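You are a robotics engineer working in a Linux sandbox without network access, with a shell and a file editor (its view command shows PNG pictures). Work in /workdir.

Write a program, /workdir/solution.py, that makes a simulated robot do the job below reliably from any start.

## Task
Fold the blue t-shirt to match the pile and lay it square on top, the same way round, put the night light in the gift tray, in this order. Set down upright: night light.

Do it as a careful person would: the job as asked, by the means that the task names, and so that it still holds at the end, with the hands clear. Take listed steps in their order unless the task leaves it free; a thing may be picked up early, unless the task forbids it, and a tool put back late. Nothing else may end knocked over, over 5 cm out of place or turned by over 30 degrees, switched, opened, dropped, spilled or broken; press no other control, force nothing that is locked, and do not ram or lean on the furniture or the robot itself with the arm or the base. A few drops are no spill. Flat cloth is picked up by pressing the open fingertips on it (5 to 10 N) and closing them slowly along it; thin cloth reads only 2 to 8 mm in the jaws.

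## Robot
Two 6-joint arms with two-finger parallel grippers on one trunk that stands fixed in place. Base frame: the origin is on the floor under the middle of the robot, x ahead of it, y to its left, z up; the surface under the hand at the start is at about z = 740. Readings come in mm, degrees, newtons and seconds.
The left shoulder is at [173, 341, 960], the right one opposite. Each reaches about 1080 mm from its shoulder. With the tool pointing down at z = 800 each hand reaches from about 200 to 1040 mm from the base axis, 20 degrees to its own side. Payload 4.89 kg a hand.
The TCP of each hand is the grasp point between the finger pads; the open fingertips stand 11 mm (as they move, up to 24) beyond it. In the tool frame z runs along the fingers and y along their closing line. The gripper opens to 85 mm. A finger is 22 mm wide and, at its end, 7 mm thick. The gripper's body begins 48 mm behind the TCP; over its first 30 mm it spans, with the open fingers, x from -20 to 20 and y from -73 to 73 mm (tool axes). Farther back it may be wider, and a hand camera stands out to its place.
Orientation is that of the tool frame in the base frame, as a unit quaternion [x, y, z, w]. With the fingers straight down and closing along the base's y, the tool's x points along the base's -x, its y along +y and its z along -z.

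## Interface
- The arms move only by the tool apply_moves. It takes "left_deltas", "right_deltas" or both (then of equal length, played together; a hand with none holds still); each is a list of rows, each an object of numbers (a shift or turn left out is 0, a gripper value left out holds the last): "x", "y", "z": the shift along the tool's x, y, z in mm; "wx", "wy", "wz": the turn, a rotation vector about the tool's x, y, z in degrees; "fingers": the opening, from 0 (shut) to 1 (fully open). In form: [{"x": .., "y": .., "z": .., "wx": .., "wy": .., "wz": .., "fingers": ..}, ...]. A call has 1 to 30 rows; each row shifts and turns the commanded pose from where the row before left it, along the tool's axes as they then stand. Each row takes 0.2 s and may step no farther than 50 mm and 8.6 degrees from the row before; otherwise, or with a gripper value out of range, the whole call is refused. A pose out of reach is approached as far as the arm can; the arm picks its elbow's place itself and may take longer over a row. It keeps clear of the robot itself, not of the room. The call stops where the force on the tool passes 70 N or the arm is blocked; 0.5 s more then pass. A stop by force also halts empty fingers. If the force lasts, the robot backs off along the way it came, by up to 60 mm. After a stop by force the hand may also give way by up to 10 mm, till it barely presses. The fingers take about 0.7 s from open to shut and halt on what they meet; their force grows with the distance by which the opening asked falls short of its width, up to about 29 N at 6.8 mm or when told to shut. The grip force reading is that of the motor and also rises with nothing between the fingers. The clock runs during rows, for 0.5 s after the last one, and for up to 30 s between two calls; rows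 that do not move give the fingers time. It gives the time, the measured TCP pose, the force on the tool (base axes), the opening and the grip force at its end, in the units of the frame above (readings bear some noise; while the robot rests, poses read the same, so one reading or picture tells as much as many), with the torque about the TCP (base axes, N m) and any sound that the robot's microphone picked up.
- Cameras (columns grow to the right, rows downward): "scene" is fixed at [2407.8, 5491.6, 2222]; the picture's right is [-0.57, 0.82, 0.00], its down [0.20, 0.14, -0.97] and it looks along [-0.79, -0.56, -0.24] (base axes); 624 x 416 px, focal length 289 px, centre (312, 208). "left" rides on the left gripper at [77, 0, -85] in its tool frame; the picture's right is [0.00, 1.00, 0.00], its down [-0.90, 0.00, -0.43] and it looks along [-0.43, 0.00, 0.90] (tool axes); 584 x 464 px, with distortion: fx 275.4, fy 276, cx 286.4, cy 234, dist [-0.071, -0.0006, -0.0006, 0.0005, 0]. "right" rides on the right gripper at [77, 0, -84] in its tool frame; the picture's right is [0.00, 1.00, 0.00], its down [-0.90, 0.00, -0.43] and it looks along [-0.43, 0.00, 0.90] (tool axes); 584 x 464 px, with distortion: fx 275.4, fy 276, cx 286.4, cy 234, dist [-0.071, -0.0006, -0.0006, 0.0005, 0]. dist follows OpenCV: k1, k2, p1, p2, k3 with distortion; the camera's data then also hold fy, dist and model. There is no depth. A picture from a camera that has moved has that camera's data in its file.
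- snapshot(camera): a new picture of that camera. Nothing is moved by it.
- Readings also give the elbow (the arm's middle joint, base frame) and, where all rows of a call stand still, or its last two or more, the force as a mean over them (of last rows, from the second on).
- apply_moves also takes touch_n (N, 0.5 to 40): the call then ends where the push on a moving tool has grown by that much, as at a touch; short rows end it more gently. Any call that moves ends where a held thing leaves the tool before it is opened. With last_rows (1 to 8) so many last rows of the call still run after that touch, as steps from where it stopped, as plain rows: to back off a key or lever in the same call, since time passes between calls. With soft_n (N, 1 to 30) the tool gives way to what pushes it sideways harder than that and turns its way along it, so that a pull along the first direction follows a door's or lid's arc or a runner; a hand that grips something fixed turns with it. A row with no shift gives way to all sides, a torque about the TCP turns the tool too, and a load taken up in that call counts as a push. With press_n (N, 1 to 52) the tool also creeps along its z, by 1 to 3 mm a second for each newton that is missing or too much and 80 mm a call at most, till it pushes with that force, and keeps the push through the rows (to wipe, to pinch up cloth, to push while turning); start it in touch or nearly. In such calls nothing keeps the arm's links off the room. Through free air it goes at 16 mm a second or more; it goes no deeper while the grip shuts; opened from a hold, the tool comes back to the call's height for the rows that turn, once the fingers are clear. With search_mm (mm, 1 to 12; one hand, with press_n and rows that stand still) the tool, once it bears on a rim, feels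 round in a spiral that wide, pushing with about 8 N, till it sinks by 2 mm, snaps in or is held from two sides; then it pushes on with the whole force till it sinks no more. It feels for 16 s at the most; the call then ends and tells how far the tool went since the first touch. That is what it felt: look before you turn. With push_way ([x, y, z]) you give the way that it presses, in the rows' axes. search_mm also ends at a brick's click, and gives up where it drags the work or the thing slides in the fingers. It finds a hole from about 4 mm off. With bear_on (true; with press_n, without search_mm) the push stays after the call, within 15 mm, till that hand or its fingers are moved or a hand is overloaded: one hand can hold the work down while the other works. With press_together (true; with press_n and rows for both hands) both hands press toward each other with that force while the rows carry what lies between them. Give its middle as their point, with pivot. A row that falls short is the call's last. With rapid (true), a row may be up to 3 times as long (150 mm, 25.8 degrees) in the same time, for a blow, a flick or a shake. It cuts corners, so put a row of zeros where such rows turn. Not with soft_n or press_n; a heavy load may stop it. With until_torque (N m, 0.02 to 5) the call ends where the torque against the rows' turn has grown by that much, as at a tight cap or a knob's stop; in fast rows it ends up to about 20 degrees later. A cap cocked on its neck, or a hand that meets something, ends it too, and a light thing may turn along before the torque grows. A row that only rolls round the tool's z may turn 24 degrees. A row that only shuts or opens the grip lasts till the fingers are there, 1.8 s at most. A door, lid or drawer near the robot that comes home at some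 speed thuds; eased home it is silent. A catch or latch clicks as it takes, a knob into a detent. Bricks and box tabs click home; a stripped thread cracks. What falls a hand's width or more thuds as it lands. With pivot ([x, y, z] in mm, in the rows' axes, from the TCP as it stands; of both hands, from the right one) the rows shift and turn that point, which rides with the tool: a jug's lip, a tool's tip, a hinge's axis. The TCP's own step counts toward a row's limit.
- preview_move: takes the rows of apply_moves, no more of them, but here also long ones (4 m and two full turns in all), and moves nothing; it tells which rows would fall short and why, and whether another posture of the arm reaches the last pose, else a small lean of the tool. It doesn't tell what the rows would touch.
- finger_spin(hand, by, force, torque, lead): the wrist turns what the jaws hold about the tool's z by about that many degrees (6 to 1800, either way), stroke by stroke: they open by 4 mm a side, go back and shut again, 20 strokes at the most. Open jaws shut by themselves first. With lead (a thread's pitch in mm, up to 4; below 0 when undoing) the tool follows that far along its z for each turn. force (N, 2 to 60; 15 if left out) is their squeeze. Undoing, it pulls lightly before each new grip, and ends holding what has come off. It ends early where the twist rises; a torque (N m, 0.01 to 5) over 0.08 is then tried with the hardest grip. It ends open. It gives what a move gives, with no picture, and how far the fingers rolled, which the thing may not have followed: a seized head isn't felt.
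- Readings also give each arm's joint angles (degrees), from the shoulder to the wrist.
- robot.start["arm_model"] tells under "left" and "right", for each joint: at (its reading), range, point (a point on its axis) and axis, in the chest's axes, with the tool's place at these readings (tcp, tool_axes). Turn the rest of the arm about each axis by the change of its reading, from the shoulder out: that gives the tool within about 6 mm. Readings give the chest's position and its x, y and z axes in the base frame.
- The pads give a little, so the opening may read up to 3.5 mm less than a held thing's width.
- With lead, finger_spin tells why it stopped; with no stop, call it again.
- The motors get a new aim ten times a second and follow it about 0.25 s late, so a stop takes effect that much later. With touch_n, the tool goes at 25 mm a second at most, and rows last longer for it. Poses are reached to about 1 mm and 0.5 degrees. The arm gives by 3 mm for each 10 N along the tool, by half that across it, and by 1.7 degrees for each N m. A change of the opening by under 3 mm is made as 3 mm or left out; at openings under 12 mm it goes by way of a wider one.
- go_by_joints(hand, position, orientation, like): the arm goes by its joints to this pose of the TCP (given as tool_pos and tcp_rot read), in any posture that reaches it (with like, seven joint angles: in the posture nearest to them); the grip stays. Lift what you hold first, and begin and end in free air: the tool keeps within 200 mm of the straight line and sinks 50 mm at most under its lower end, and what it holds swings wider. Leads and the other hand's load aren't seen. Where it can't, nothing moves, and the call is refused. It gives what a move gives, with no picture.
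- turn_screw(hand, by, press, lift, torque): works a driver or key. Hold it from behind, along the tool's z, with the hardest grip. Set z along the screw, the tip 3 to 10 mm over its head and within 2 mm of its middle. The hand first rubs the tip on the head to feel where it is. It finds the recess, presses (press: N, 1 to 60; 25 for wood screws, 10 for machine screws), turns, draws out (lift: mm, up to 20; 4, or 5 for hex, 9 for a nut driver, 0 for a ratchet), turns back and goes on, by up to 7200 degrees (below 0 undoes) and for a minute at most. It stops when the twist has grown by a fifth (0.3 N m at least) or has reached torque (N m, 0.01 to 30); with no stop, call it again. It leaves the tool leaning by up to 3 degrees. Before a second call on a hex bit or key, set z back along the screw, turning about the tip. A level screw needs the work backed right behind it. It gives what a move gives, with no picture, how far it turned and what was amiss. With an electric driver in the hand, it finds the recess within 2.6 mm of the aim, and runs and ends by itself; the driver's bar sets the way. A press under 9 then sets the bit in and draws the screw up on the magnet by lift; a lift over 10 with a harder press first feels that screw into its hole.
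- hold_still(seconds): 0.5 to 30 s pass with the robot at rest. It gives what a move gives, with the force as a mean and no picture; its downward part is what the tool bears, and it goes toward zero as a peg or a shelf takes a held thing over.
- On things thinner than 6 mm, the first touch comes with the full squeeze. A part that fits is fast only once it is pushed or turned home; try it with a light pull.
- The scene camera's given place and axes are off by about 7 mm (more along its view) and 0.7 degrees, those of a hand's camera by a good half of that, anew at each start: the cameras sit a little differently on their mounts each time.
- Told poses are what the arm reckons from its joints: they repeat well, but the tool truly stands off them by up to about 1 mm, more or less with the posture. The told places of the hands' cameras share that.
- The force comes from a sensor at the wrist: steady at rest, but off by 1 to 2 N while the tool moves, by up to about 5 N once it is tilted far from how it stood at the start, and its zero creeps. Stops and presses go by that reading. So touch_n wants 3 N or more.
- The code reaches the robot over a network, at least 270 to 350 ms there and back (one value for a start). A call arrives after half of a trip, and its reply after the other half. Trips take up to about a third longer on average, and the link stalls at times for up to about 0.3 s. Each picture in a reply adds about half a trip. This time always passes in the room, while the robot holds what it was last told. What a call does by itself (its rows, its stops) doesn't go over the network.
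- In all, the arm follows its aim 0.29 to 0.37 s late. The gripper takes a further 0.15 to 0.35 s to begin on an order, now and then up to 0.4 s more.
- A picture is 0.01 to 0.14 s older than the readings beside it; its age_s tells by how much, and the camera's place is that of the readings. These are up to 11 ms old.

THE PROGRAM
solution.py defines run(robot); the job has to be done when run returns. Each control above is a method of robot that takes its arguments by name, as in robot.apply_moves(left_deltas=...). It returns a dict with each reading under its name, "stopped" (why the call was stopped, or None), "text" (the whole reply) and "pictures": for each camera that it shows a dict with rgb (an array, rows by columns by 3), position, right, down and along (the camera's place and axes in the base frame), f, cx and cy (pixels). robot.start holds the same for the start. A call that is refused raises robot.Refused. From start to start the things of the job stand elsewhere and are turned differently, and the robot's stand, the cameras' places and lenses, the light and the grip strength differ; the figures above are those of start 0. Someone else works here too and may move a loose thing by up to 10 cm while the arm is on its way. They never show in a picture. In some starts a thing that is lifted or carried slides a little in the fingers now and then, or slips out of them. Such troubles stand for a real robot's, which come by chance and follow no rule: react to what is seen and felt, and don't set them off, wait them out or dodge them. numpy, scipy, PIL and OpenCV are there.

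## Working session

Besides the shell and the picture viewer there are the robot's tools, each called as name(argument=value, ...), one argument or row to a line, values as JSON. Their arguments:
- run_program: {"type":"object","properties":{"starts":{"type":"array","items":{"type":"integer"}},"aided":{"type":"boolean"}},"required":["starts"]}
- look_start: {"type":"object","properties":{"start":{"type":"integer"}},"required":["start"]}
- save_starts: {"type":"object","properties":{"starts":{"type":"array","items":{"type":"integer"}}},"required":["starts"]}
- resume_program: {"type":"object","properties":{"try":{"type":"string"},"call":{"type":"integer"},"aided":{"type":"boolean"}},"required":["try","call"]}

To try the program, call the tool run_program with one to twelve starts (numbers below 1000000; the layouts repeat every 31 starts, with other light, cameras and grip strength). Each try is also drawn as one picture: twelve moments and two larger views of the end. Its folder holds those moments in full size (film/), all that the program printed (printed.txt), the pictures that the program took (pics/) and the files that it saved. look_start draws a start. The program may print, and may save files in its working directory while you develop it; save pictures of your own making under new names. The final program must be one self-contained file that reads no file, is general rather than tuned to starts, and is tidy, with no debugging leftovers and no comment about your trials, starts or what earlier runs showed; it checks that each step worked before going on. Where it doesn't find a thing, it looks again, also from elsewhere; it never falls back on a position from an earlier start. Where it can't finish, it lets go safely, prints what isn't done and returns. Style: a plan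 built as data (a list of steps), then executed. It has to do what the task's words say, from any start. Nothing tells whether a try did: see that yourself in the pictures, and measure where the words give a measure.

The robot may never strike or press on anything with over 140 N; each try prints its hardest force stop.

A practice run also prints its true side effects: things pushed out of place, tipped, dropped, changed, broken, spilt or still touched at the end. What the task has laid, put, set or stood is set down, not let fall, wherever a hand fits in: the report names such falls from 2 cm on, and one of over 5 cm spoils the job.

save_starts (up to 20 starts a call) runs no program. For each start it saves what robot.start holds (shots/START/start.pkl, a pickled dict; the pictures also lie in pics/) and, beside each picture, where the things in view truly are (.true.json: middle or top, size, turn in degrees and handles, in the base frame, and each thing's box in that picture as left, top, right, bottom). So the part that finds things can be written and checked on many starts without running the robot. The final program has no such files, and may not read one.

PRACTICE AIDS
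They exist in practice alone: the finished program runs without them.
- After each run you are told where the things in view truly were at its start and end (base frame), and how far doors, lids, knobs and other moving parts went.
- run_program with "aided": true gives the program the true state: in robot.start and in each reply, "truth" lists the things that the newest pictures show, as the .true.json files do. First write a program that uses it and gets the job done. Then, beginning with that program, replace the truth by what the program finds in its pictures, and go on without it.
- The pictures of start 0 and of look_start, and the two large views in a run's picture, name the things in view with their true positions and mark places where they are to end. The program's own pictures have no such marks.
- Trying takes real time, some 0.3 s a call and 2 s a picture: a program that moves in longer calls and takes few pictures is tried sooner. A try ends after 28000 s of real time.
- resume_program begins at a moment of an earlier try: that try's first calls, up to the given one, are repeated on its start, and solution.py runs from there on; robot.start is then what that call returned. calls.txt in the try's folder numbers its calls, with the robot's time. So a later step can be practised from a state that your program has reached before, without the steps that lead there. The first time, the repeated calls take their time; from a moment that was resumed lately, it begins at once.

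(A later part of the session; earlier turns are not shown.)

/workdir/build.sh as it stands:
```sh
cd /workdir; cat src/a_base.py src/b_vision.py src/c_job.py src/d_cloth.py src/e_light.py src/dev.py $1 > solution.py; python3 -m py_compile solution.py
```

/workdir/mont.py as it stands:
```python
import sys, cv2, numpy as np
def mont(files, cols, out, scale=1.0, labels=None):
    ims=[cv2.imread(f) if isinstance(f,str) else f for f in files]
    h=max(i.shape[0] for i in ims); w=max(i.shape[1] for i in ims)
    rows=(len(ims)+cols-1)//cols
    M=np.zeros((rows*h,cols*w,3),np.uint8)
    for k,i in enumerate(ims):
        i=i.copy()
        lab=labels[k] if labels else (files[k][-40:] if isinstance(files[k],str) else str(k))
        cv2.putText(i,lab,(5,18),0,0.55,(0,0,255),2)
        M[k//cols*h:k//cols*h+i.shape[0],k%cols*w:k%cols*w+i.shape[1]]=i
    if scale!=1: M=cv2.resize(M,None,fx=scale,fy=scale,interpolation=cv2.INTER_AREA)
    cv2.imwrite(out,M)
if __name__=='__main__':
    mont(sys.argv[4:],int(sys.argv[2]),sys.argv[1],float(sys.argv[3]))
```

```bash
cd /workdir; cat src/b_vision.py src/c_job.py
```

```text
# ---------------------------------------------------------------- pictures

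CAMERA_ON_TOOL = np.array([77.0, 0.0, -85.0 - TIP])
CLEAR_SIGHT = np.array([-0.18, 0.0, 0.984])     # middle of the view beside the fingers, in tool axes
CELL = 1.5
CHART_X, CHART_Y = np.arange(250.0, 1250.0, CELL), np.arange(-900.0, 900.0, CELL)


def blueness(rgb):
    red, _, blue = np.moveaxis(rgb, -1, 0)
    return (blue - red) / (rgb.sum(axis=-1) + 30) / 0.08


def redness(rgb):
    red, green, blue = np.moveaxis(rgb, -1, 0)
    return (red - green - np.abs(green - blue)) / (rgb.sum(axis=-1) + 30) / 0.16


def yellowness(rgb):
    red, green, blue = np.moveaxis(rgb, -1, 0)
    return (np.minimum(red, green) - blue) / (rgb.sum(axis=-1) + 30) / 0.19


class View:
    """A hand camera's picture. mount is the camera's turn and shift from its told place."""

    def __init__(self, hand, picture, mount):
        self.hand, self.mount = hand, mount
        self.rgb = cv2.GaussianBlur(np.asarray(picture["rgb"], np.float32), (0, 0), 0.7)
        self.told_place = np.array(picture["position"], float)
        self.told_axes = np.array([picture[axis] for axis in ("right", "down", "along")], float).T
        self.lens = np.array([[picture["f"], 0, picture["cx"]],
                              [0, picture.get("fy", picture["f"]), picture["cy"]], [0, 0, 1]])
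        self.distortion = np.array(picture.get("dist", np.zeros(5)), float)
        self.clear = self._not_behind_fingers()

    def _not_behind_fingers(self):
        brightness = self.rgb.max(axis=2)
        hidden = (brightness < 0.55 * np.percentile(brightness, 80)) & (blueness(self.rgb) < 1)
        hidden[:int(self.lens[1, 2]) + 15] = False
        hidden = cv2.morphologyEx(hidden.astype(np.uint8), cv2.MORPH_OPEN, np.ones((5, 5), np.uint8))
        return 1.0 - cv2.dilate(hidden, np.ones((9, 9), np.uint8)).astype(np.float32)

    def pose(self, mount=None):
        mount = self.mount if mount is None else mount
        return (self.told_place + self.told_axes @ mount[3:],
                self.told_axes @ Rotation.from_rotvec(mount[:3], degrees=True).as_matrix())

    def rays_to(self, points):
        """Rays to points, in the camera's axes."""
        place, axes = self.pose()
        return (points - place) @ axes

    def rays_at(self, pixels):
        flat = cv2.undistortPoints(np.reshape(pixels, (-1, 1, 2)).astype(float), self.lens, self.distortion)
        return np.c_[flat.reshape(-1, 2), np.ones(len(flat))]

    def land(self, rays, z, mount=None):
        """Where rays meet the level z."""
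        place, axes = self.pose(mount)
        ways = rays @ axes.T
        return place + ways * (z - place[2]) / ways[:, 2:]

    def sample(self, image, points):
        """An image's values at a grid of points; zero outside the picture."""
        x, y, depth = np.moveaxis(self.rays_to(points), -1, 0)
        x, y = x / np.maximum(depth, 1), y / np.maximum(depth, 1)
        k1, k2, p1, p2, k3 = self.distortion
        r2 = x * x + y * y
        gain = 1 + r2 * (k1 + r2 * (k2 + r2 * k3))
        columns = self.lens[0, 2] + self.lens[0, 0] * (x * gain + 2 * p1 * x * y + p2 * (r2 + 2 * x * x))
        rows = self.lens[1, 2] + self.lens[1, 1] * (y * gain + 2 * p2 * x * y + p1 * (r2 + 2 * y * y))
        columns = np.where((depth > 1) & (r2 < 3.5), columns, -9)
        return cv2.remap(image, columns.astype(np.float32), rows.astype(np.float32), cv2.INTER_LINEAR)


@dataclass
class Patch:
    """A patch of one colour, as seen from above."""
    outline: np.ndarray
    visible: np.ndarray         # for each point of the outline: is it a true edge, not that of the view?
    middle: np.ndarray
    area: float

    @property
    def whole(self):
        return self.visible.mean() > 0.97

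    def distance(self, point):
        """From the patch to a point; negative inside."""
        outline = self.outline[:, :2].astype(np.float32)
        return -cv2.pointPolygonTest(outline, (float(point[0]), float(point[1])), True)


def patches(views, colour, z, areas):
    """The patches of a colour that views show on the level z, of an area between two bounds."""
    grid = np.stack(np.broadcast_arrays(CHART_X[None], CHART_Y[:, None], z), axis=-1)
    votes, count = np.zeros(grid.shape[:2]), np.zeros(grid.shape[:2])
    for view in views:
        seen = view.sample(view.clear, grid) > 0.99
        votes += seen * np.clip(view.sample(colour(view.rgb), grid), 0, 2)
        count += seen
    unseen = cv2.dilate((count == 0).astype(np.uint8), np.ones((7, 7), np.uint8))
    mask = cv2.morphologyEx((votes > count).astype(np.uint8), cv2.MORPH_OPEN, np.ones((3, 3), np.uint8))
    found = []
    for contour in cv2.findContours(mask, cv2.RETR_EXTERNAL, cv2.CHAIN_APPROX_NONE)[0]:
        moments = cv2.moments(contour)
        if areas[0] < moments["m00"] * CELL ** 2 < areas[1]:
            columns, rows = contour[:, 0].T
            middle = grid[0, 0] + np.array([moments["m10"], moments["m01"], 0]) / moments["m00"] * CELL
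            found.append(Patch(grid[rows, columns], unseen[rows, columns] == 0, middle, moments["m00"] * CELL ** 2))
    return found


def nearest(found, point, within):
    return min((patch for patch in found if apart(patch.middle, point) < within),
               key=lambda patch: apart(patch.middle, point), default=None)


def fit_mounts(edges, z):
    """The cameras' mounts with which all views of one outline on the level z agree.

    edges lists (view, rays to the outline, the outline's normals). Also gives the share that agrees.
    """
    spread = np.array(([0.5] * 3 + [4.0] * 3) * 2)

    def mounts(guess):
        return dict(zip(HANDS, (guess[:6], guess[6:])))

    def landed(guess):
        return [view.land(rays, z, mounts(guess)[view.hand])[:, :2] for view, rays, _ in edges]

    def misfits(guess):
        points = landed(guess)
        across = [np.sum((points[a][own] - points[b][their]) * edges[b][2][their], axis=1) / 5
                  for a, b, own, their in pairs]
        return np.concatenate(across + [guess / spread])

    guess = np.zeros(12)
    for radius in (35, 20, 10, 5, 4):
        points, pairs, agreeing = landed(guess), [], [np.zeros(len(rays), bool) for _, rays, _ in edges]
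        for b, tree in enumerate(map(cKDTree, points)):
            for a in set(range(len(edges))) - {b}:
                distance, their = tree.query(points[a])
                own = (distance < radius) & (np.sum(edges[a][2] * edges[b][2][their], axis=1) > 0.9)
                pairs.append((a, b, own, their[own]))
                agreeing[a] |= own
        guess = least_squares(misfits, guess, loss="soft_l1", x_scale=spread, max_nfev=8).x
    return mounts(guess), min(own.mean() for own in agreeing)


def edge_of(view, patch):
    """Rays to a patch's visible edge, and the edge's normals."""
    tangents = np.roll(patch.outline, 5, axis=0) - np.roll(patch.outline, -5, axis=0)
    normals = np.cross(tangents, UP)[:, :2] / (np.linalg.norm(tangents, axis=1, keepdims=True) + 1e-9)
    return view, view.rays_to(patch.outline[patch.visible][::3]), normals[patch.visible][::3]


def level_of(views, middle, levels):
    """The level on which two views of the print on a folded shirt agree best."""
    def agreement(z):
        span = np.arange(-70.0, 70.0, CELL)
        grid = np.stack(np.broadcast_arrays(middle[0] + span[None], middle[1] + span[:, None], z), axis=-1)
        first, second = (view.sample(view.rgb[..., 0].copy(), grid).ravel() for view in views)
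        return np.corrcoef(first, second)[0, 1]
    return max(levels, key=agreement)


def border(points, axis, sign, start, end):
    """The outermost line of an outline (local points) on one side of an axis, between start and end across it."""
    across = points[:, 1 - axis]
    bands = np.linspace(start, end, max(int((end - start) / 10), 1) + 1)
    extremes = [np.max(sign * points[(across >= low) & (across <= high), axis], initial=-np.inf)
                for low, high in zip(bands, bands[1:])]
    if not np.isfinite(np.median(extremes)):
        raise Trouble("the cloth has not the shape it should have")
    return sign * np.median(extremes)


@dataclass
class Box:
    """A rectangle round a patch."""
    frame: Frame
    length: float
    width: float


def box_along(patch, angle):
    """The rectangle round a patch whose u axis has a given heading."""
    frame = Frame(patch.middle, angle)
    points = frame.local(patch.outline)
    low, high = points.min(axis=0), points.max(axis=0)
    return Box(Frame(frame.point(*(low + high) / 2), angle), *(high - low))


def box_round(patch, rough_heading):
    """The tightest rectangle round a patch, its u axis the one nearest to rough_heading."""
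    angle = cv2.minAreaRect(patch.outline[:, :2].astype(np.float32))[2]
    return box_along(patch, rough_heading + wrap(angle - rough_heading, 90))


def tapered_box(patch, rough_heading):
    """The rectangle round a patch whose sides need not be parallel, along its middle line."""
    box = box_round(patch, rough_heading)
    points, reach = box.frame.local(patch.outline), 0.3 * box.length
    near, far = (np.mean([border(points, 1, side, u - 20, u + 20) for side in (1, -1)]) for u in (-reach, reach))
    return box_along(patch, box.frame.heading + heading((2 * reach, far - near)))


def mirror_line(patch):
    """The heading of the line through a patch's middle about which it is most nearly symmetric."""
    tree = cKDTree(patch.outline[:, :2])

    def misfit(angle):
        frame = Frame(patch.middle, angle)
        points = patch.outline[::6]
        mirrored = points - 2 * frame.local(points)[:, 1:] * frame.v
        return np.minimum(tree.query(mirrored[:, :2])[0], 20).mean()

    rough = min(np.arange(-90.0, 90.0, 2.0), key=misfit)
    return min(rough + np.arange(-2.0, 2.0, 0.1), key=misfit)


def collar_end(view, box):
    """+1 or -1: the end of a folded shirt's u axis at which the dark ring of the collar shows."""
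    def ring(sign):
        u, v = np.meshgrid(sign * (box.length / 2 - np.arange(25.0, 115.0, CELL)), np.arange(-75.0, 75.0, CELL))
        rgb = view.sample(view.rgb, box.frame.point(u[..., None], v[..., None]))
        shade = cv2.GaussianBlur(np.log(rgb[..., 2] + 1), (0, 0), 1.5)
        lines = cv2.morphologyEx(shade, cv2.MORPH_BLACKHAT, np.ones((13, 13), np.uint8))
        printed = cv2.dilate((blueness(rgb) < 1.5).astype(np.uint8), np.ones((17, 17), np.uint8))
        return np.percentile(lines * (printed == 0), 94)
    trace_text(f"ring {ring(1):.4f} {ring(-1):.4f}")  #DEV
    return max((1, -1), key=ring)


# ---------------------------------------------------------------- looking

TABLE = 740.0
CLOTH_LEVEL, PACK_LEVEL = TABLE + 3, TABLE + 14
FLAT_AREAS, FOLDED_AREAS = (70e3, 300e3), (25e3, 70e3)
SURVEYS = [(560.0, 240.0, 1180.0), (640.0, 380.0, 1150.0), (480.0, 160.0, 1220.0)]


@dataclass
class Shirt:
    """The shirt before it is halved. Its frame has the origin in the middle of the hem and heads for the collar."""
    frame: Frame
    length: float
    half_width: float
    sleeve_tip: np.ndarray

    @property
    def middle(self):
        return self.frame.point(self.length / 2, 0, CLOTH_LEVEL - TABLE)


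class Job:
    """What is known of the table, and the means to look at it."""

    def __init__(self, robot):
        self.robot = robot
        self.arms = Arms(robot)
        self.mounts = {hand: np.zeros(6) for hand in HANDS}
        self.shirt = self.pile = self.pack = self.light = self.tray = None
        self.flaws = []

    def photo(self, hand):
        return View(hand, self.robot.snapshot(camera=hand)["pictures"][hand], self.mounts[hand])

    def overviews(self):
        """Pairs of pictures of the whole table, from one place after another."""
        for x, y, z in SURVEYS:
            self.arms.rise(HANDS, TABLE + 150)
            self.arms.move({hand: [(np.array([x, y * SIDE[hand], z]), pointing_down(0))] for hand in HANDS},
                           opening=JAWS)
            yield [self.photo(hand) for hand in HANDS]

    def look(self, hand, target, distance, yaw=0.0, slant=0.0):
        """A picture of a place, from as nearly above it as the hand can get (at least slant from that)."""
        for slant in np.arange(slant, 55.0, 2.0):
            sight = leaned(pointing_down(0), slant, heading(target - SHOULDER[hand])).apply(UP)
            rotation = Rotation.align_vectors(sight, pointing_down(yaw).apply(CLEAR_SIGHT))[0] * pointing_down(yaw)
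            tip = target - sight * distance - rotation.apply(CAMERA_ON_TOOL)
            if stretch(hand, tip, rotation.apply(UP)) < EASY_STRETCH - 10:
                break
        self.arms.rise(HANDS, TABLE + 130)
        self.arms.park([OTHER[hand]])
        self.arms.move({hand: [(tip, rotation)]}, opening=JAWS)
        return self.photo(hand)

    def find(self, what, colour, place, areas, distance, hand=None):
        """The whole patch of a thing near a place (whose z is its level), and the view that shows it."""
        hand = hand or nearer_hand(place)
        for farther, turn in ((1.0, 0), (1.15, 0), (1.3, 30), (1.3, -30)):
            view = self.look(hand, place, distance * farther, -SIDE[hand] * turn)
            patch = nearest(patches([view], colour, place[2], areas), place, 200)
            if patch and patch.whole:
                return patch, view
            if patch:
                place = patch.middle
        raise Trouble(f"the {what} is not to be seen")


def nearer_hand(place):
    return "left" if place[1] > 0 else "right"


def survey(job):
    """Finds shirt and pile, and learns from several views of the flat shirt how the cameras sit."""
    for views in job.overviews():
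        shirts = patches(views, blueness, CLOTH_LEVEL, FLAT_AREAS)
        piles = [patch for patch in patches(views, blueness, TABLE + 30, FOLDED_AREAS) if patch.whole]
        if shirts and piles:
            break
    else:
        raise Trouble("the shirt or its pile is not to be seen")
    middle = max(shirts, key=lambda patch: patch.area).middle
    pile = min(piles, key=lambda patch: apart(patch.middle, middle)).middle
    for hand in HANDS:
        views += [job.look(hand, middle, distance, -SIDE[hand] * yaw) for yaw, distance in ((70, 480), (150, 380))]
    seen = [(view, nearest(patches([view], blueness, CLOTH_LEVEL, FLAT_AREAS), middle, 200)) for view in views]
    mounts, agreeing = fit_mounts([edge_of(view, patch) for view, patch in seen if patch], CLOTH_LEVEL)
    trace_text(f"mounts {mounts} agreeing {agreeing:.2f}")  #DEV
    if agreeing < 0.6:
        raise Trouble("the views of the shirt do not agree")
    job.mounts = mounts
    job.pile = measure_pile(job, pile)
    job.shirt = measure_open_shirt(job, middle)


def measure_open_shirt(job, place):
    patch, _ = job.find("shirt", blueness, place, FLAT_AREAS, 620)
    frame = Frame(at_height(patch.middle, TABLE), mirror_line(patch))
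    points = frame.local(patch.outline)
    if points[np.argmax(points[:, 1]), 0] < 0:
        frame, points = Frame(frame.origin, frame.heading + 180), -points
    hem = border(points, 0, -1, -100, 100)
    left, right = (border(points, 1, side, hem + 30, hem + 200) for side in (1, -1))
    points = np.abs(points - [hem, (left + right) / 2])
    shirt = Shirt(Frame(frame.point(hem, (left + right) / 2), frame.heading), points[:, 0].max(), (left - right) / 2,
                  points[np.argmax(points[:, 1])])
    trace_text(f"{shirt}")  #DEV
    return shirt


def follow_shirt(job, side):
    """Finds the shirt anew by its hem and by a side that still lies open. Gives its outline in its frame."""
    shirt = job.shirt
    patch, _ = job.find("shirt", blueness, shirt.middle, FLAT_AREAS, 620)
    for _ in range(2):
        points = shirt.frame.local(patch.outline)
        hem = border(points, 0, -1, np.median(points[:, 1]) - 60, np.median(points[:, 1]) + 60)
        near, far = (border(points, 1, side, hem + u - 35, hem + u + 35) for u in (50, 210))
        shirt.frame = Frame(shirt.frame.point(hem, near - side * shirt.half_width),
                            shirt.frame.heading + heading((160, far - near)))
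    trace_text(f"{shirt.frame}")  #DEV
    return shirt.frame.local(patch.outline)


def measure_box(job, what, place, areas, distance, rough_heading):
    patch, view = job.find(what, blueness, place, areas, distance)
    box = tapered_box(patch, rough_heading)
    trace_text(f"{what} {box} fill {patch.area / box.length / box.width:.2f}")  #DEV
    job.outline = box.frame.local(patch.outline)
    return box


def pile_box(patch, top, rough_heading):
    box = box_round(patch, rough_heading)
    return Box(Frame(at_height(box.frame.origin, top), box.frame.heading), box.length, box.width)


def measure_pile(job, place):
    """The box round the pile, on the level of its top and heading for the collar."""
    hand = nearer_hand(place)
    aside = job.look(hand, place, 380, slant=30)
    patch, above = job.find("pile", blueness, place, FOLDED_AREAS, 380, hand)
    top = level_of([aside, above], patch.middle, TABLE + np.arange(10.0, 130.0))
    patch = nearest(patches([above], blueness, top - 14, FOLDED_AREAS), patch.middle, 100) or patch
    box = max((pile_box(patch, top, rough) for rough in (0, 90)), key=lambda box: box.length)
    box = pile_box(patch, top, box.frame.heading if collar_end(above, box) > 0 else wrap(box.frame.heading + 180))
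    trace_text(f"pile {box}")  #DEV
    return box
```

```bash
cd /workdir; cat src/e_light.py src/dev.py tr.sh pick.py
```

```text
# ---------------------------------------------------------------- the night light

DOME_LEVEL, RIM_LEVEL = TABLE + 36, TABLE + 20
DOME_AREAS, TRAY_AREAS = (700.0, 3200.0), (8e3, 24e3)
GRIP_LEVEL = TABLE + 10         # of the fingertips, on the night light's foot
HANDOVER = np.array([820.0, 0.0, DOME_LEVEL])


def find_anywhere(job, what, colour, level, areas):
    """A patch that the overviews show whole, off the shirts with their print."""
    for views in job.overviews():
        shirts = patches(views, blueness, level, (FOLDED_AREAS[0], np.inf))
        found = [patch for view in views for patch in patches([view], colour, level, areas)
                 if patch.whole and all(shirt.distance(patch.middle) > -20 for shirt in shirts)]
        if found:
            return max(found, key=lambda patch: patch.area / len(patch.outline) ** 2).middle
    raise Trouble(f"the {what} is not to be seen")


def locate(job, what, colour, place, level, areas, distance):
    """The patch of a thing: where it was last seen, or else anywhere on the table."""
    if place is not None:
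        try:
            return job.find(what, colour, place, areas, distance)[0]
        except Trouble:
            pass
    return job.find(what, colour, find_anywhere(job, what, colour, level, areas), areas, distance)[0]


def find_light(job):
    job.light = locate(job, "night light", yellowness, job.light, DOME_LEVEL, DOME_AREAS, 260).middle
    trace_text(f"light {job.light}")  #DEV
    return job.light


def find_tray(job):
    patch = locate(job, "tray", redness, job.tray, RIM_LEVEL, TRAY_AREAS, 300)
    job.tray = box_round(patch, 0).frame.origin
    trace_text(f"tray {job.tray} {box_round(patch, 0)}")  #DEV
    return patch


def light_grip(hand, places):
    """One orientation in which a hand reaches all the places."""
    farthest = at_height(max(places, key=lambda place: apart(place, SHOULDER[hand])), GRIP_LEVEL)
    return within_reach(hand, farthest, pointing_down(heading(farthest - SHOULDER[hand])))


def take_light(job, hand, grip):
    """Comes down on the night light, following it with the camera, and grips it."""
    arms = job.arms
    arms.rise(HANDS, TABLE + 130)
    arms.park([OTHER[hand]])
    for up in (130, 65):
        for _ in range(4):
            arms.move({hand: [(at_height(job.light, GRIP_LEVEL + up), grip)]}, opening=JAWS)
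            dome = nearest(patches([job.photo(hand)], yellowness, DOME_LEVEL, DOME_AREAS), job.light, 150)
            if not dome:
                raise Trouble("the night light is not where it was")
            moved, job.light = apart(dome.middle, job.light), dome.middle
            trace_text(f"dome {dome.middle} {dome.area:.0f}")  #DEV
            if moved < 10:
                break
    if arms.move({hand: [(at_height(job.light, GRIP_LEVEL), grip)]}, touch_n=6):
        raise Trouble("the fingers met something on their way down")
    arms.set_jaws([hand], 0)
    if not 25 < arms.width(hand) < 55:
        raise Trouble("the hand has not got the night light")
    arms.holding.add(hand)


def set_down(job, hand, floor):
    """Lowers the night light till it stands on a floor of about that height over the table, and lets go."""
    arms = job.arms
    tip, grip = arms.pose(hand)
    if not arms.move({hand: [(at_height(tip, GRIP_LEVEL + floor + 5), grip)]}, step=4, touch_n=4):
        arms.move({hand: [(at_height(tip, GRIP_LEVEL + floor - 8), grip)]}, step=1.5, touch_n=4)
    job.light = at_height(tip, DOME_LEVEL)
    arms.set_jaws([hand], arms.width(hand) + 18)
    arms.rise([hand], TABLE + 130)


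def shift_light(job, hand, place):
    """Takes the night light to another place on the table, just off its top."""
    grip = light_grip(hand, [job.light, place])
    take_light(job, hand, grip)
    job.arms.move({hand: [(at_height(point, GRIP_LEVEL + 12), grip) for point in (job.light, place)]}, step=30)
    set_down(job, hand, 0)


def light_clearance(job):
    """How far the night light stands from where the hands and sleeves go."""
    u, v = job.shirt.frame.local(find_light(job))
    return np.hypot(max(abs(u - job.shirt.sleeve_tip[0] + 30) - 90, 0), max(abs(v) - job.shirt.sleeve_tip[1], 0))


def clear_shirt(job):
    if light_clearance(job) < 70:
        side = np.sign(job.shirt.frame.local(job.light)[1])
        shift_light(job, nearer_hand(job.light), job.light + job.shirt.frame.v * side * 130)


def check_clear(job):
    if light_clearance(job) < 70:
        raise Trouble("the night light stands in the way")


def within_hands_reach(job):
    """Can the hand on the tray's side take the night light from where it stands?"""
    hand = nearer_hand(job.tray)
    return reachable(hand, at_height(job.light, GRIP_LEVEL), pointing_down(0)) and SIDE[hand] * job.light[1] > -120


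def hand_light_over(job):
    find_tray(job)
    find_light(job)
    if not within_hands_reach(job):
        shift_light(job, nearer_hand(job.light), HANDOVER)


def check_handover(job):
    find_light(job)
    if not within_hands_reach(job):
        raise Trouble("the night light is out of reach")


def tray_is_under(job, hand):
    """Does the tray's floor show all round the place under the hand?"""
    view, tip = job.photo(hand), job.arms.pose(hand)[0]
    ring = np.array([[at_height(tip, TABLE + 4) + toward(angle) * radius for angle in range(0, 360, 10)]
                     for radius in (32, 40)])
    shown = (view.sample(view.clear, ring) > 0.99) & (np.linalg.norm(
        np.cross(unit(tip + UP * 16 - view.pose()[0]), ring - view.pose()[0]), axis=-1) > 45)
    red = view.sample(redness(view.rgb), ring) > 1
    trace_text(f"under {shown.sum()} {red[shown].mean():.2f}")  #DEV
    return shown.any() and red[shown].mean() > 0.8


def put_light_in_tray(job):
    arms = job.arms
    find_tray(job)
    find_light(job)
    hand = nearer_hand(job.tray)
    grip = light_grip(hand, [job.light, job.tray])
    take_light(job, hand, grip)
    start = job.light
    beside = job.tray + unit(np.array([0, start[1] - job.tray[1], 0])) * min(apart(start, job.tray), 220)
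    way = [(at_height(point, GRIP_LEVEL + up), grip)
           for point, up in ((start, 12), (start + (beside - start) * 0.7, 12), (beside, 32), (job.tray, 32))]
    arms.move({hand: way}, step=30)
    if not tray_is_under(job, hand) and False:
        arms.move({hand: way[::-1]}, step=30)
        set_down(job, hand, 0)
        raise Trouble("the tray is not where it was")
    set_down(job, hand, 4)


def check_tray(job):
    tray = find_tray(job)
    trace_text(f"inside {tray.distance(find_light(job)):.0f}")  #DEV
    if tray.distance(find_light(job)) > -24:
        raise Trouble("the night light is not in the tray")


# ---------------------------------------------------------------- the plan

@dataclass
class Step:
    name: str
    act: object
    check: object = None
    arguments: tuple = ()


PLAN = [
    Step("find the shirt and its pile", survey),
    Step("make room round the shirt", clear_shirt, check_clear),
    Step("fold the right side in", fold_side, check_side, (-1,)),
    Step("fold the left side in", fold_side, check_side, (1,)),
    Step("fold the shirt in half", fold_in_half, check_size),
    Step("turn the folded shirt round", turn_pack, check_turn),
    Step("lay the shirt on the pile", lay_on_pile, check_pile),
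    Step("bring the night light within reach", hand_light_over, check_handover),
    Step("stand the night light in the tray", put_light_in_tray, check_tray),
]
ATTEMPTS = 4


def let_go(job):
    """Sets down whatever the hands hold and takes them out of the way."""
    arms = job.arms
    poses = {hand: arms.pose(hand) for hand in arms.holding}
    arms.holding = set()
    if poses:
        arms.move({hand: [(at_height(tip, TABLE + 4), rotation)] for hand, (tip, rotation) in poses.items()},
                  step=5, touch_n=4)
    arms.set_jaws(HANDS, 60)
    arms.rise(HANDS, TABLE + 150)
    arms.park()


def perform(job, step):
    """Tries a step till its check passes. Gives the last trouble if it never does."""
    for _ in range(ATTEMPTS):
        trace_text(f"== {step.name}")  #DEV
        try:
            step.act(job, *step.arguments)
            if step.check:
                step.check(job, *step.arguments)
            return None
        except Trouble as trouble:
            reason = trouble
            print(f"{step.name}: {reason}")
        try:
            let_go(job)
        except Trouble as trouble:
            return trouble
    return reason


def run(robot):
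    job = Job(robot)
    for index, step in enumerate(PLAN):
        trouble = perform(job, step)
        if trouble:
            job.flaws += [f"{left.name} ({trouble})" if left is step else left.name for left in PLAN[index:]]
            break
    else:
        job.arms.rise(HANDS, TABLE + 150)
        job.arms.park()
    print("Not done: " + "; ".join(job.flaws) if job.flaws else "Done.")


import time as _time, inspect as _inspect
_T0=_time.time()
np.set_printoptions(precision=1,suppress=True,linewidth=250,legacy='1.25')
_F=open('trace.txt','w')
def trace_text(t):
    import re
    print('  ',re.sub(r'(\.\d)\d{3,}',r'\1',t).replace('frame=Frame(origin=array','').replace('Frame(origin=array',''),file=_F,flush=True)
def trace(arms,rows,options):
    r=arms.readings
    who=[f.function for f in _inspect.stack()[2:7] if f.function not in('move','press','run','perform')][:2]
    print('%6.1f r%4.0f %-22s'%(r['time_s'],_time.time()-_T0,'<'.join(who)),*['| %s %s F%s w%.1f g%.0f'%(h[0].upper(),arms.pose(h)[0].round(),np.round(r[h+'_ft_force']),arms.width(h),r[h+'_grip_force']) for h in rows],options or '',r['stopped'] or '',file=_F,flush=True)
def trace_photo(job,cams=()):
    for c in cams or PHOTOS: job.robot.snapshot(camera=c)
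PHOTOS=()
def trace_truth(job):
    for t in getattr(job,'truth',None) or []:
        if t['name']=='blue t-shirt': trace_text('TRUTH '+str({k:v for k,v in t.items() if k not in('name','box')}).replace('.0',''))
def _photo(self, hand):
    r=self.robot.snapshot(camera=hand); self.truth=r.get('truth')
    return View(hand, r["pictures"][hand], self.mounts[hand])
Job.photo=_photo
def side_views(job,c,hand='right'):
    for yaw in (-90,):
        rot=leaned(pointing_down(yaw),55,yaw)
        tip=at_height(c,800)-toward(yaw)*150+UP*40
        try:
            job.arms.move({hand:[(tip+UP*90,rot),(tip,rot)]},opening=JAWS); job.photo(hand); job.arms.rise([hand],950)
        except Trouble as t: trace_text(str(t))
d=$(ls -d runs/${1:-}* | tail -1); f=$(find $d -name trace.txt | head -1); cat $f | sed 's/\.0\b//g; s/\. / /g; s/\.\]/]/g; s/  */ /g; s/\[ /[/g; s/-0\b/0/g' | cut -c1-${W:-260}
import sys,glob
from mont import mont
d=sorted(glob.glob('runs/%s*'%sys.argv[1]))[-1]
fs=[glob.glob(f'{d}/pics/{int(n):03d}_*.png')[0] for n in sys.argv[3:]]
mont(fs,int(sys.argv[2]),'tmp/m1.png',1 if int(sys.argv[2])<4 else .8,labels=[f.split('/')[-1] for f in fs])
```

resume_program(
  try="runs/016_start3",
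  call=73,
  aided=true,
)

```text
start 3: the program crashed; ended at 176 s after 10 calls; force stops 0; side effects: works tee is still touched; picture: runs/017_start3/film.png
truly, at the start (base frame, mm): blue t-shirt middle [750.0, 48.0, 742.0], its own corners (two of the hem, then the upper outer ends) [[482.0, -121.0, 742.0], [500.0, 243.0, 742.0], [890.0, 316.0, 743.0], [863.0, -232.0, 743.0]], the middle of its top edge [974.0, 37.0, 742.0], 100% lying open; night light middle [707.0, 368.0, 768.0], turned 87.0 degrees; works tray top [910.0, -342.0, 744.0], turned -80.0 degrees; folded blue t-shirt middle [637.0, -393.0, 771.0], turned -101.0 degrees; folded blue t-shirt middle [633.0, -406.0, 750.0], turned -104.0 degrees
truly, at the end (base frame, mm): blue t-shirt middle [760.0, 43.0, 751.0], its own corners (two of the hem, then the upper outer ends) [[645.0, 8.0, 746.0], [652.0, -3.0, 744.0], [717.0, 104.0, 753.0], [741.0, -10.0, 754.0]], the middle of its top edge [648.0, 22.0, 742.0], 24% lying open; gift tray middle [910.0, -342.0, 751.0], turned -80.0 degrees; folded blue t-shirt middle [637.0, -393.0, 771.0], turned -101.0 degrees; folded blue t-shirt middle [633.0, -406.0, 750.0], turned -104.0 degrees
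Traceback (most recent call last):
  File "solution.py", line 1169, in run
    pinch(job, spots, -edge.u, dict.fromkeys(HANDS, bite), opening=42, force=8, clearance=12); log(job,'pinch')
                                                                                               ~~~^^^^^^^^^^^^^
  File "solution.py", line 1153, in log
    trace_text('%s t%.0f hem %s %s sleeves %s %s neck %s'%(tag,r['time_s'],*Q))
                                                               ~^^^^^^^^^^
KeyError: 'time_s'
```

```bash
cd /workdir; sed -i "s/r\['time_s'\]/a.readings['time_s']/" x3.py; bash build.sh x3.py
```

```text
(no output)
```

resume_program(
  try="runs/016_start3",
  call=73,
  aided=true,
)

```text
start 3: the program ran to its end; ended at 216 s after 31 calls; force stops 0; side effects: none; picture: runs/018_start3/film.png
truly, at the start (base frame, mm): blue t-shirt middle [750.0, 48.0, 742.0], its own corners (two of the hem, then the upper outer ends) [[482.0, -121.0, 742.0], [500.0, 243.0, 742.0], [890.0, 316.0, 743.0], [863.0, -232.0, 743.0]], the middle of its top edge [974.0, 37.0, 742.0], 100% lying open; night light middle [707.0, 368.0, 768.0], turned 87.0 degrees; works tray top [910.0, -342.0, 744.0], turned -80.0 degrees; folded blue t-shirt middle [637.0, -393.0, 771.0], turned -101.0 degrees; folded blue t-shirt middle [633.0, -406.0, 750.0], turned -104.0 degrees
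truly, at the end (base frame, mm): blue t-shirt middle [635.0, -401.0, 794.0], its own corners (two of the hem, then the upper outer ends) [[734.0, -321.0, 783.0], [715.0, -515.0, 783.0], [706.0, -397.0, 791.0], [719.0, -428.0, 790.0]], the middle of its top edge [744.0, -434.0, 782.0], 29% lying open; night light middle [707.0, 368.0, 768.0], turned 87.0 degrees; works tray top [910.0, -342.0, 744.0], turned -80.0 degrees; folded blue t-shirt middle [631.0, -392.0, 771.0], turned -101.0 degrees; folded blue t-shirt middle [627.0, -405.0, 750.0], turned -104.0 degrees; gift tray middle [910.0, -342.0, 751.0], turned -80.0 degrees
['the shirt does not lie square on the pile']
```

```bash
cd /workdir; bash tr.sh; ls runs/018_start3/pics
```

```text
 160.3 r 1 look<find | L [776 59 1018] F[0 0 1] w85.1 g0 
 folded shirt Box(([753.1, 40.3, 754 ]), heading=-169.2), length=242.9, width=190.5) fill 0.92
 TRUTH {'centre': [759, 41, 751], 'corners': [[887, -24, 756], [844, 150, 763], [633, 115, 746], [670, -73, 743]], 'top_z': 772, 'own_corners': [[642, 6, 746], [649, -4, 744], [715, 103, 754], [739, -12, 754]], 'lies_open': 0.25, 'neck': [645, 20, 742]}
 ([842.6, 57.5, 740 ]), heading=12.3) 66
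 164.4 r 3 park<pinch | L [478 428 1019] F[1 0 1] w85.1 g0 
 168.3 r 5 pinch<<module> | L [850 128 859] F[0 0 0] w41.9 g0 | R [877 -3 859] F[0 0 -1] w42.4 g0 
 edge errors [-1, 1]
 171.2 r 12 pinch<<module> | L [850 127 753] F[0 -1 3] w41.9 g0 | R [877 -2 753] F[0 1 2] w42.9 g0 
 173.2 r 23 pinch<<module> | L [850 126 748] F[0 -1 5] w42.4 g0 | R [878 0 751] F[-1 -1 8] w42.9 g2 {'press_n': 8} 
 175.6 r 37 pinch<<module> | L [832 123 750] F[3 0 7] w4.8 g11 | R [860 -4 753] F[2 1 10] w6.4 g20 {'press_n': 8} 
 pinch t176 hem [-205 -7 -5] [-201 -20 -7] sleeves [-115 71 2] [-116 -45 3] neck [-199 6 -9]
 178.8 r 60 <lambda><<module> | L [762 108 908] F[1 -1 0] w4 g7 | R [791 -21 907] F[0 1 1] w4.8 g38 
 half t179 hem [-107 -10 -162] [-103 -22 -164] sleeves [-29 65 -137] [-40 -52 -130] neck [-100 2 -166]
 181.1 r 73 <lambda><<module> | L [694 93 991] F[0 -1 0] w4 g7 | R [723 -36 990] F[0 1 0] w4.8 g38 
 tip t181 hem [-3 62 -237] [-4 -86 -228] sleeves [-3 22 -183] [14 -55 -164] neck [28 -9 -229]
 183.1 r 84 <lambda><<module> | L [685 91 1055] F[0 0 0] w4 g6 | R [713 -39 1055] F[0 0 0] w4.8 g37 
 free t183 hem [-6 64 -239] [-11 -88 -228] sleeves [-5 21 -183] [12 -54 -166] neck [23 -10 -230]
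 later t183 hem [-10 63 -239] [-14 -87 -228] sleeves [-7 22 -184] [10 -54 -166] neck [20 -10 -230]
 193.3 r 139 <lambda><<module> | L [772 -354 1054] F[0 2 2] w2.4 g38 | R [748 -483 1053] F[0 1 0] w4.8 g38 
 over t193 hem [-15 96 -244] [-13 -86 -229] sleeves [0 22 -184] [4 -9 -198] neck [15 3 -227]
 196.8 r 157 <lambda><<module> | L [750 -348 976] F[0 0 1] w2.4 g38 | R [724 -479 976] F[1 1 1] w4.8 g38 
 touch t197 hem [7 95 -192] [9 -86 -207] sleeves [21 18 -178] [28 -10 -197] neck [39 -5 -226]
 199.6 r 172 <lambda><<module> | L [719 -343 947] F[-1 1 2] w2.4 g37 | R [695 -472 946] F[1 1 0] w4.8 g38 
 bent t200 hem [39 95 -163] [37 -89 -180] sleeves [57 16 -154] [61 -10 -180] neck [57 -8 -204]
 203.4 r 195 <lambda><<module> | L [545 -309 794] F[1 -1 3] w1.9 g38 | R [521 -438 796] F[3 2 6] w4.8 g38 
 down t203 hem [188 89 -12] [205 -105 -11] sleeves [173 10 -4] [193 -19 -4] neck [218 -18 -13]
 206.5 r 216 set_jaws<release | L [546 -308 793] F[0 0 1] w25.9 g0 | R [521 -437 797] F[1 1 0] w25.6 g0 
 208.3 r 224 release<<module> | L [526 -305 902] F[0 0 0] w25.9 g0 | R [502 -434 903] F[0 0 0] w25.6 g0 
 212.9 r 227 park<release | L [480 429 1023] F[0 -1 0] w84.8 g0 | R [481 -430 1021] F[0 0 1] w85.1 g0 
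 215.1 r 228 look<find | R [692 -395 1041] F[0 1 0] w85.1 g0 
 on pile [-129.4 -137.3] [128.9 127.4] of 120 108
 TRUTH {'centre': [635, -401, 794], 'corners': [[759, -296, 802], [543, -295, 795], [500, -455, 803], [705, -542, 796]], 'top_z': 822, 'own_corners': [[734, -321, 783], [715, -515, 783], [706, -397, 791], [719, -428, 790]], 'lies_open': 0.29, 'neck': [744, -43
 ring 0 0
098_left.json
098_left.png
100_left.json
100_left.png
104_left.json
104_left.png
105_right.json
105_right.png
109_scene.json
109_scene.png
111_scene.json
111_scene.png
113_scene.json
113_scene.png
115_scene.json
115_scene.png
117_scene.json
117_scene.png
119_scene.json
119_scene.png
121_scene.json
121_scene.png
123_scene.json
123_scene.png
125_scene.json
125_scene.png
131_right.json
131_right.png
```

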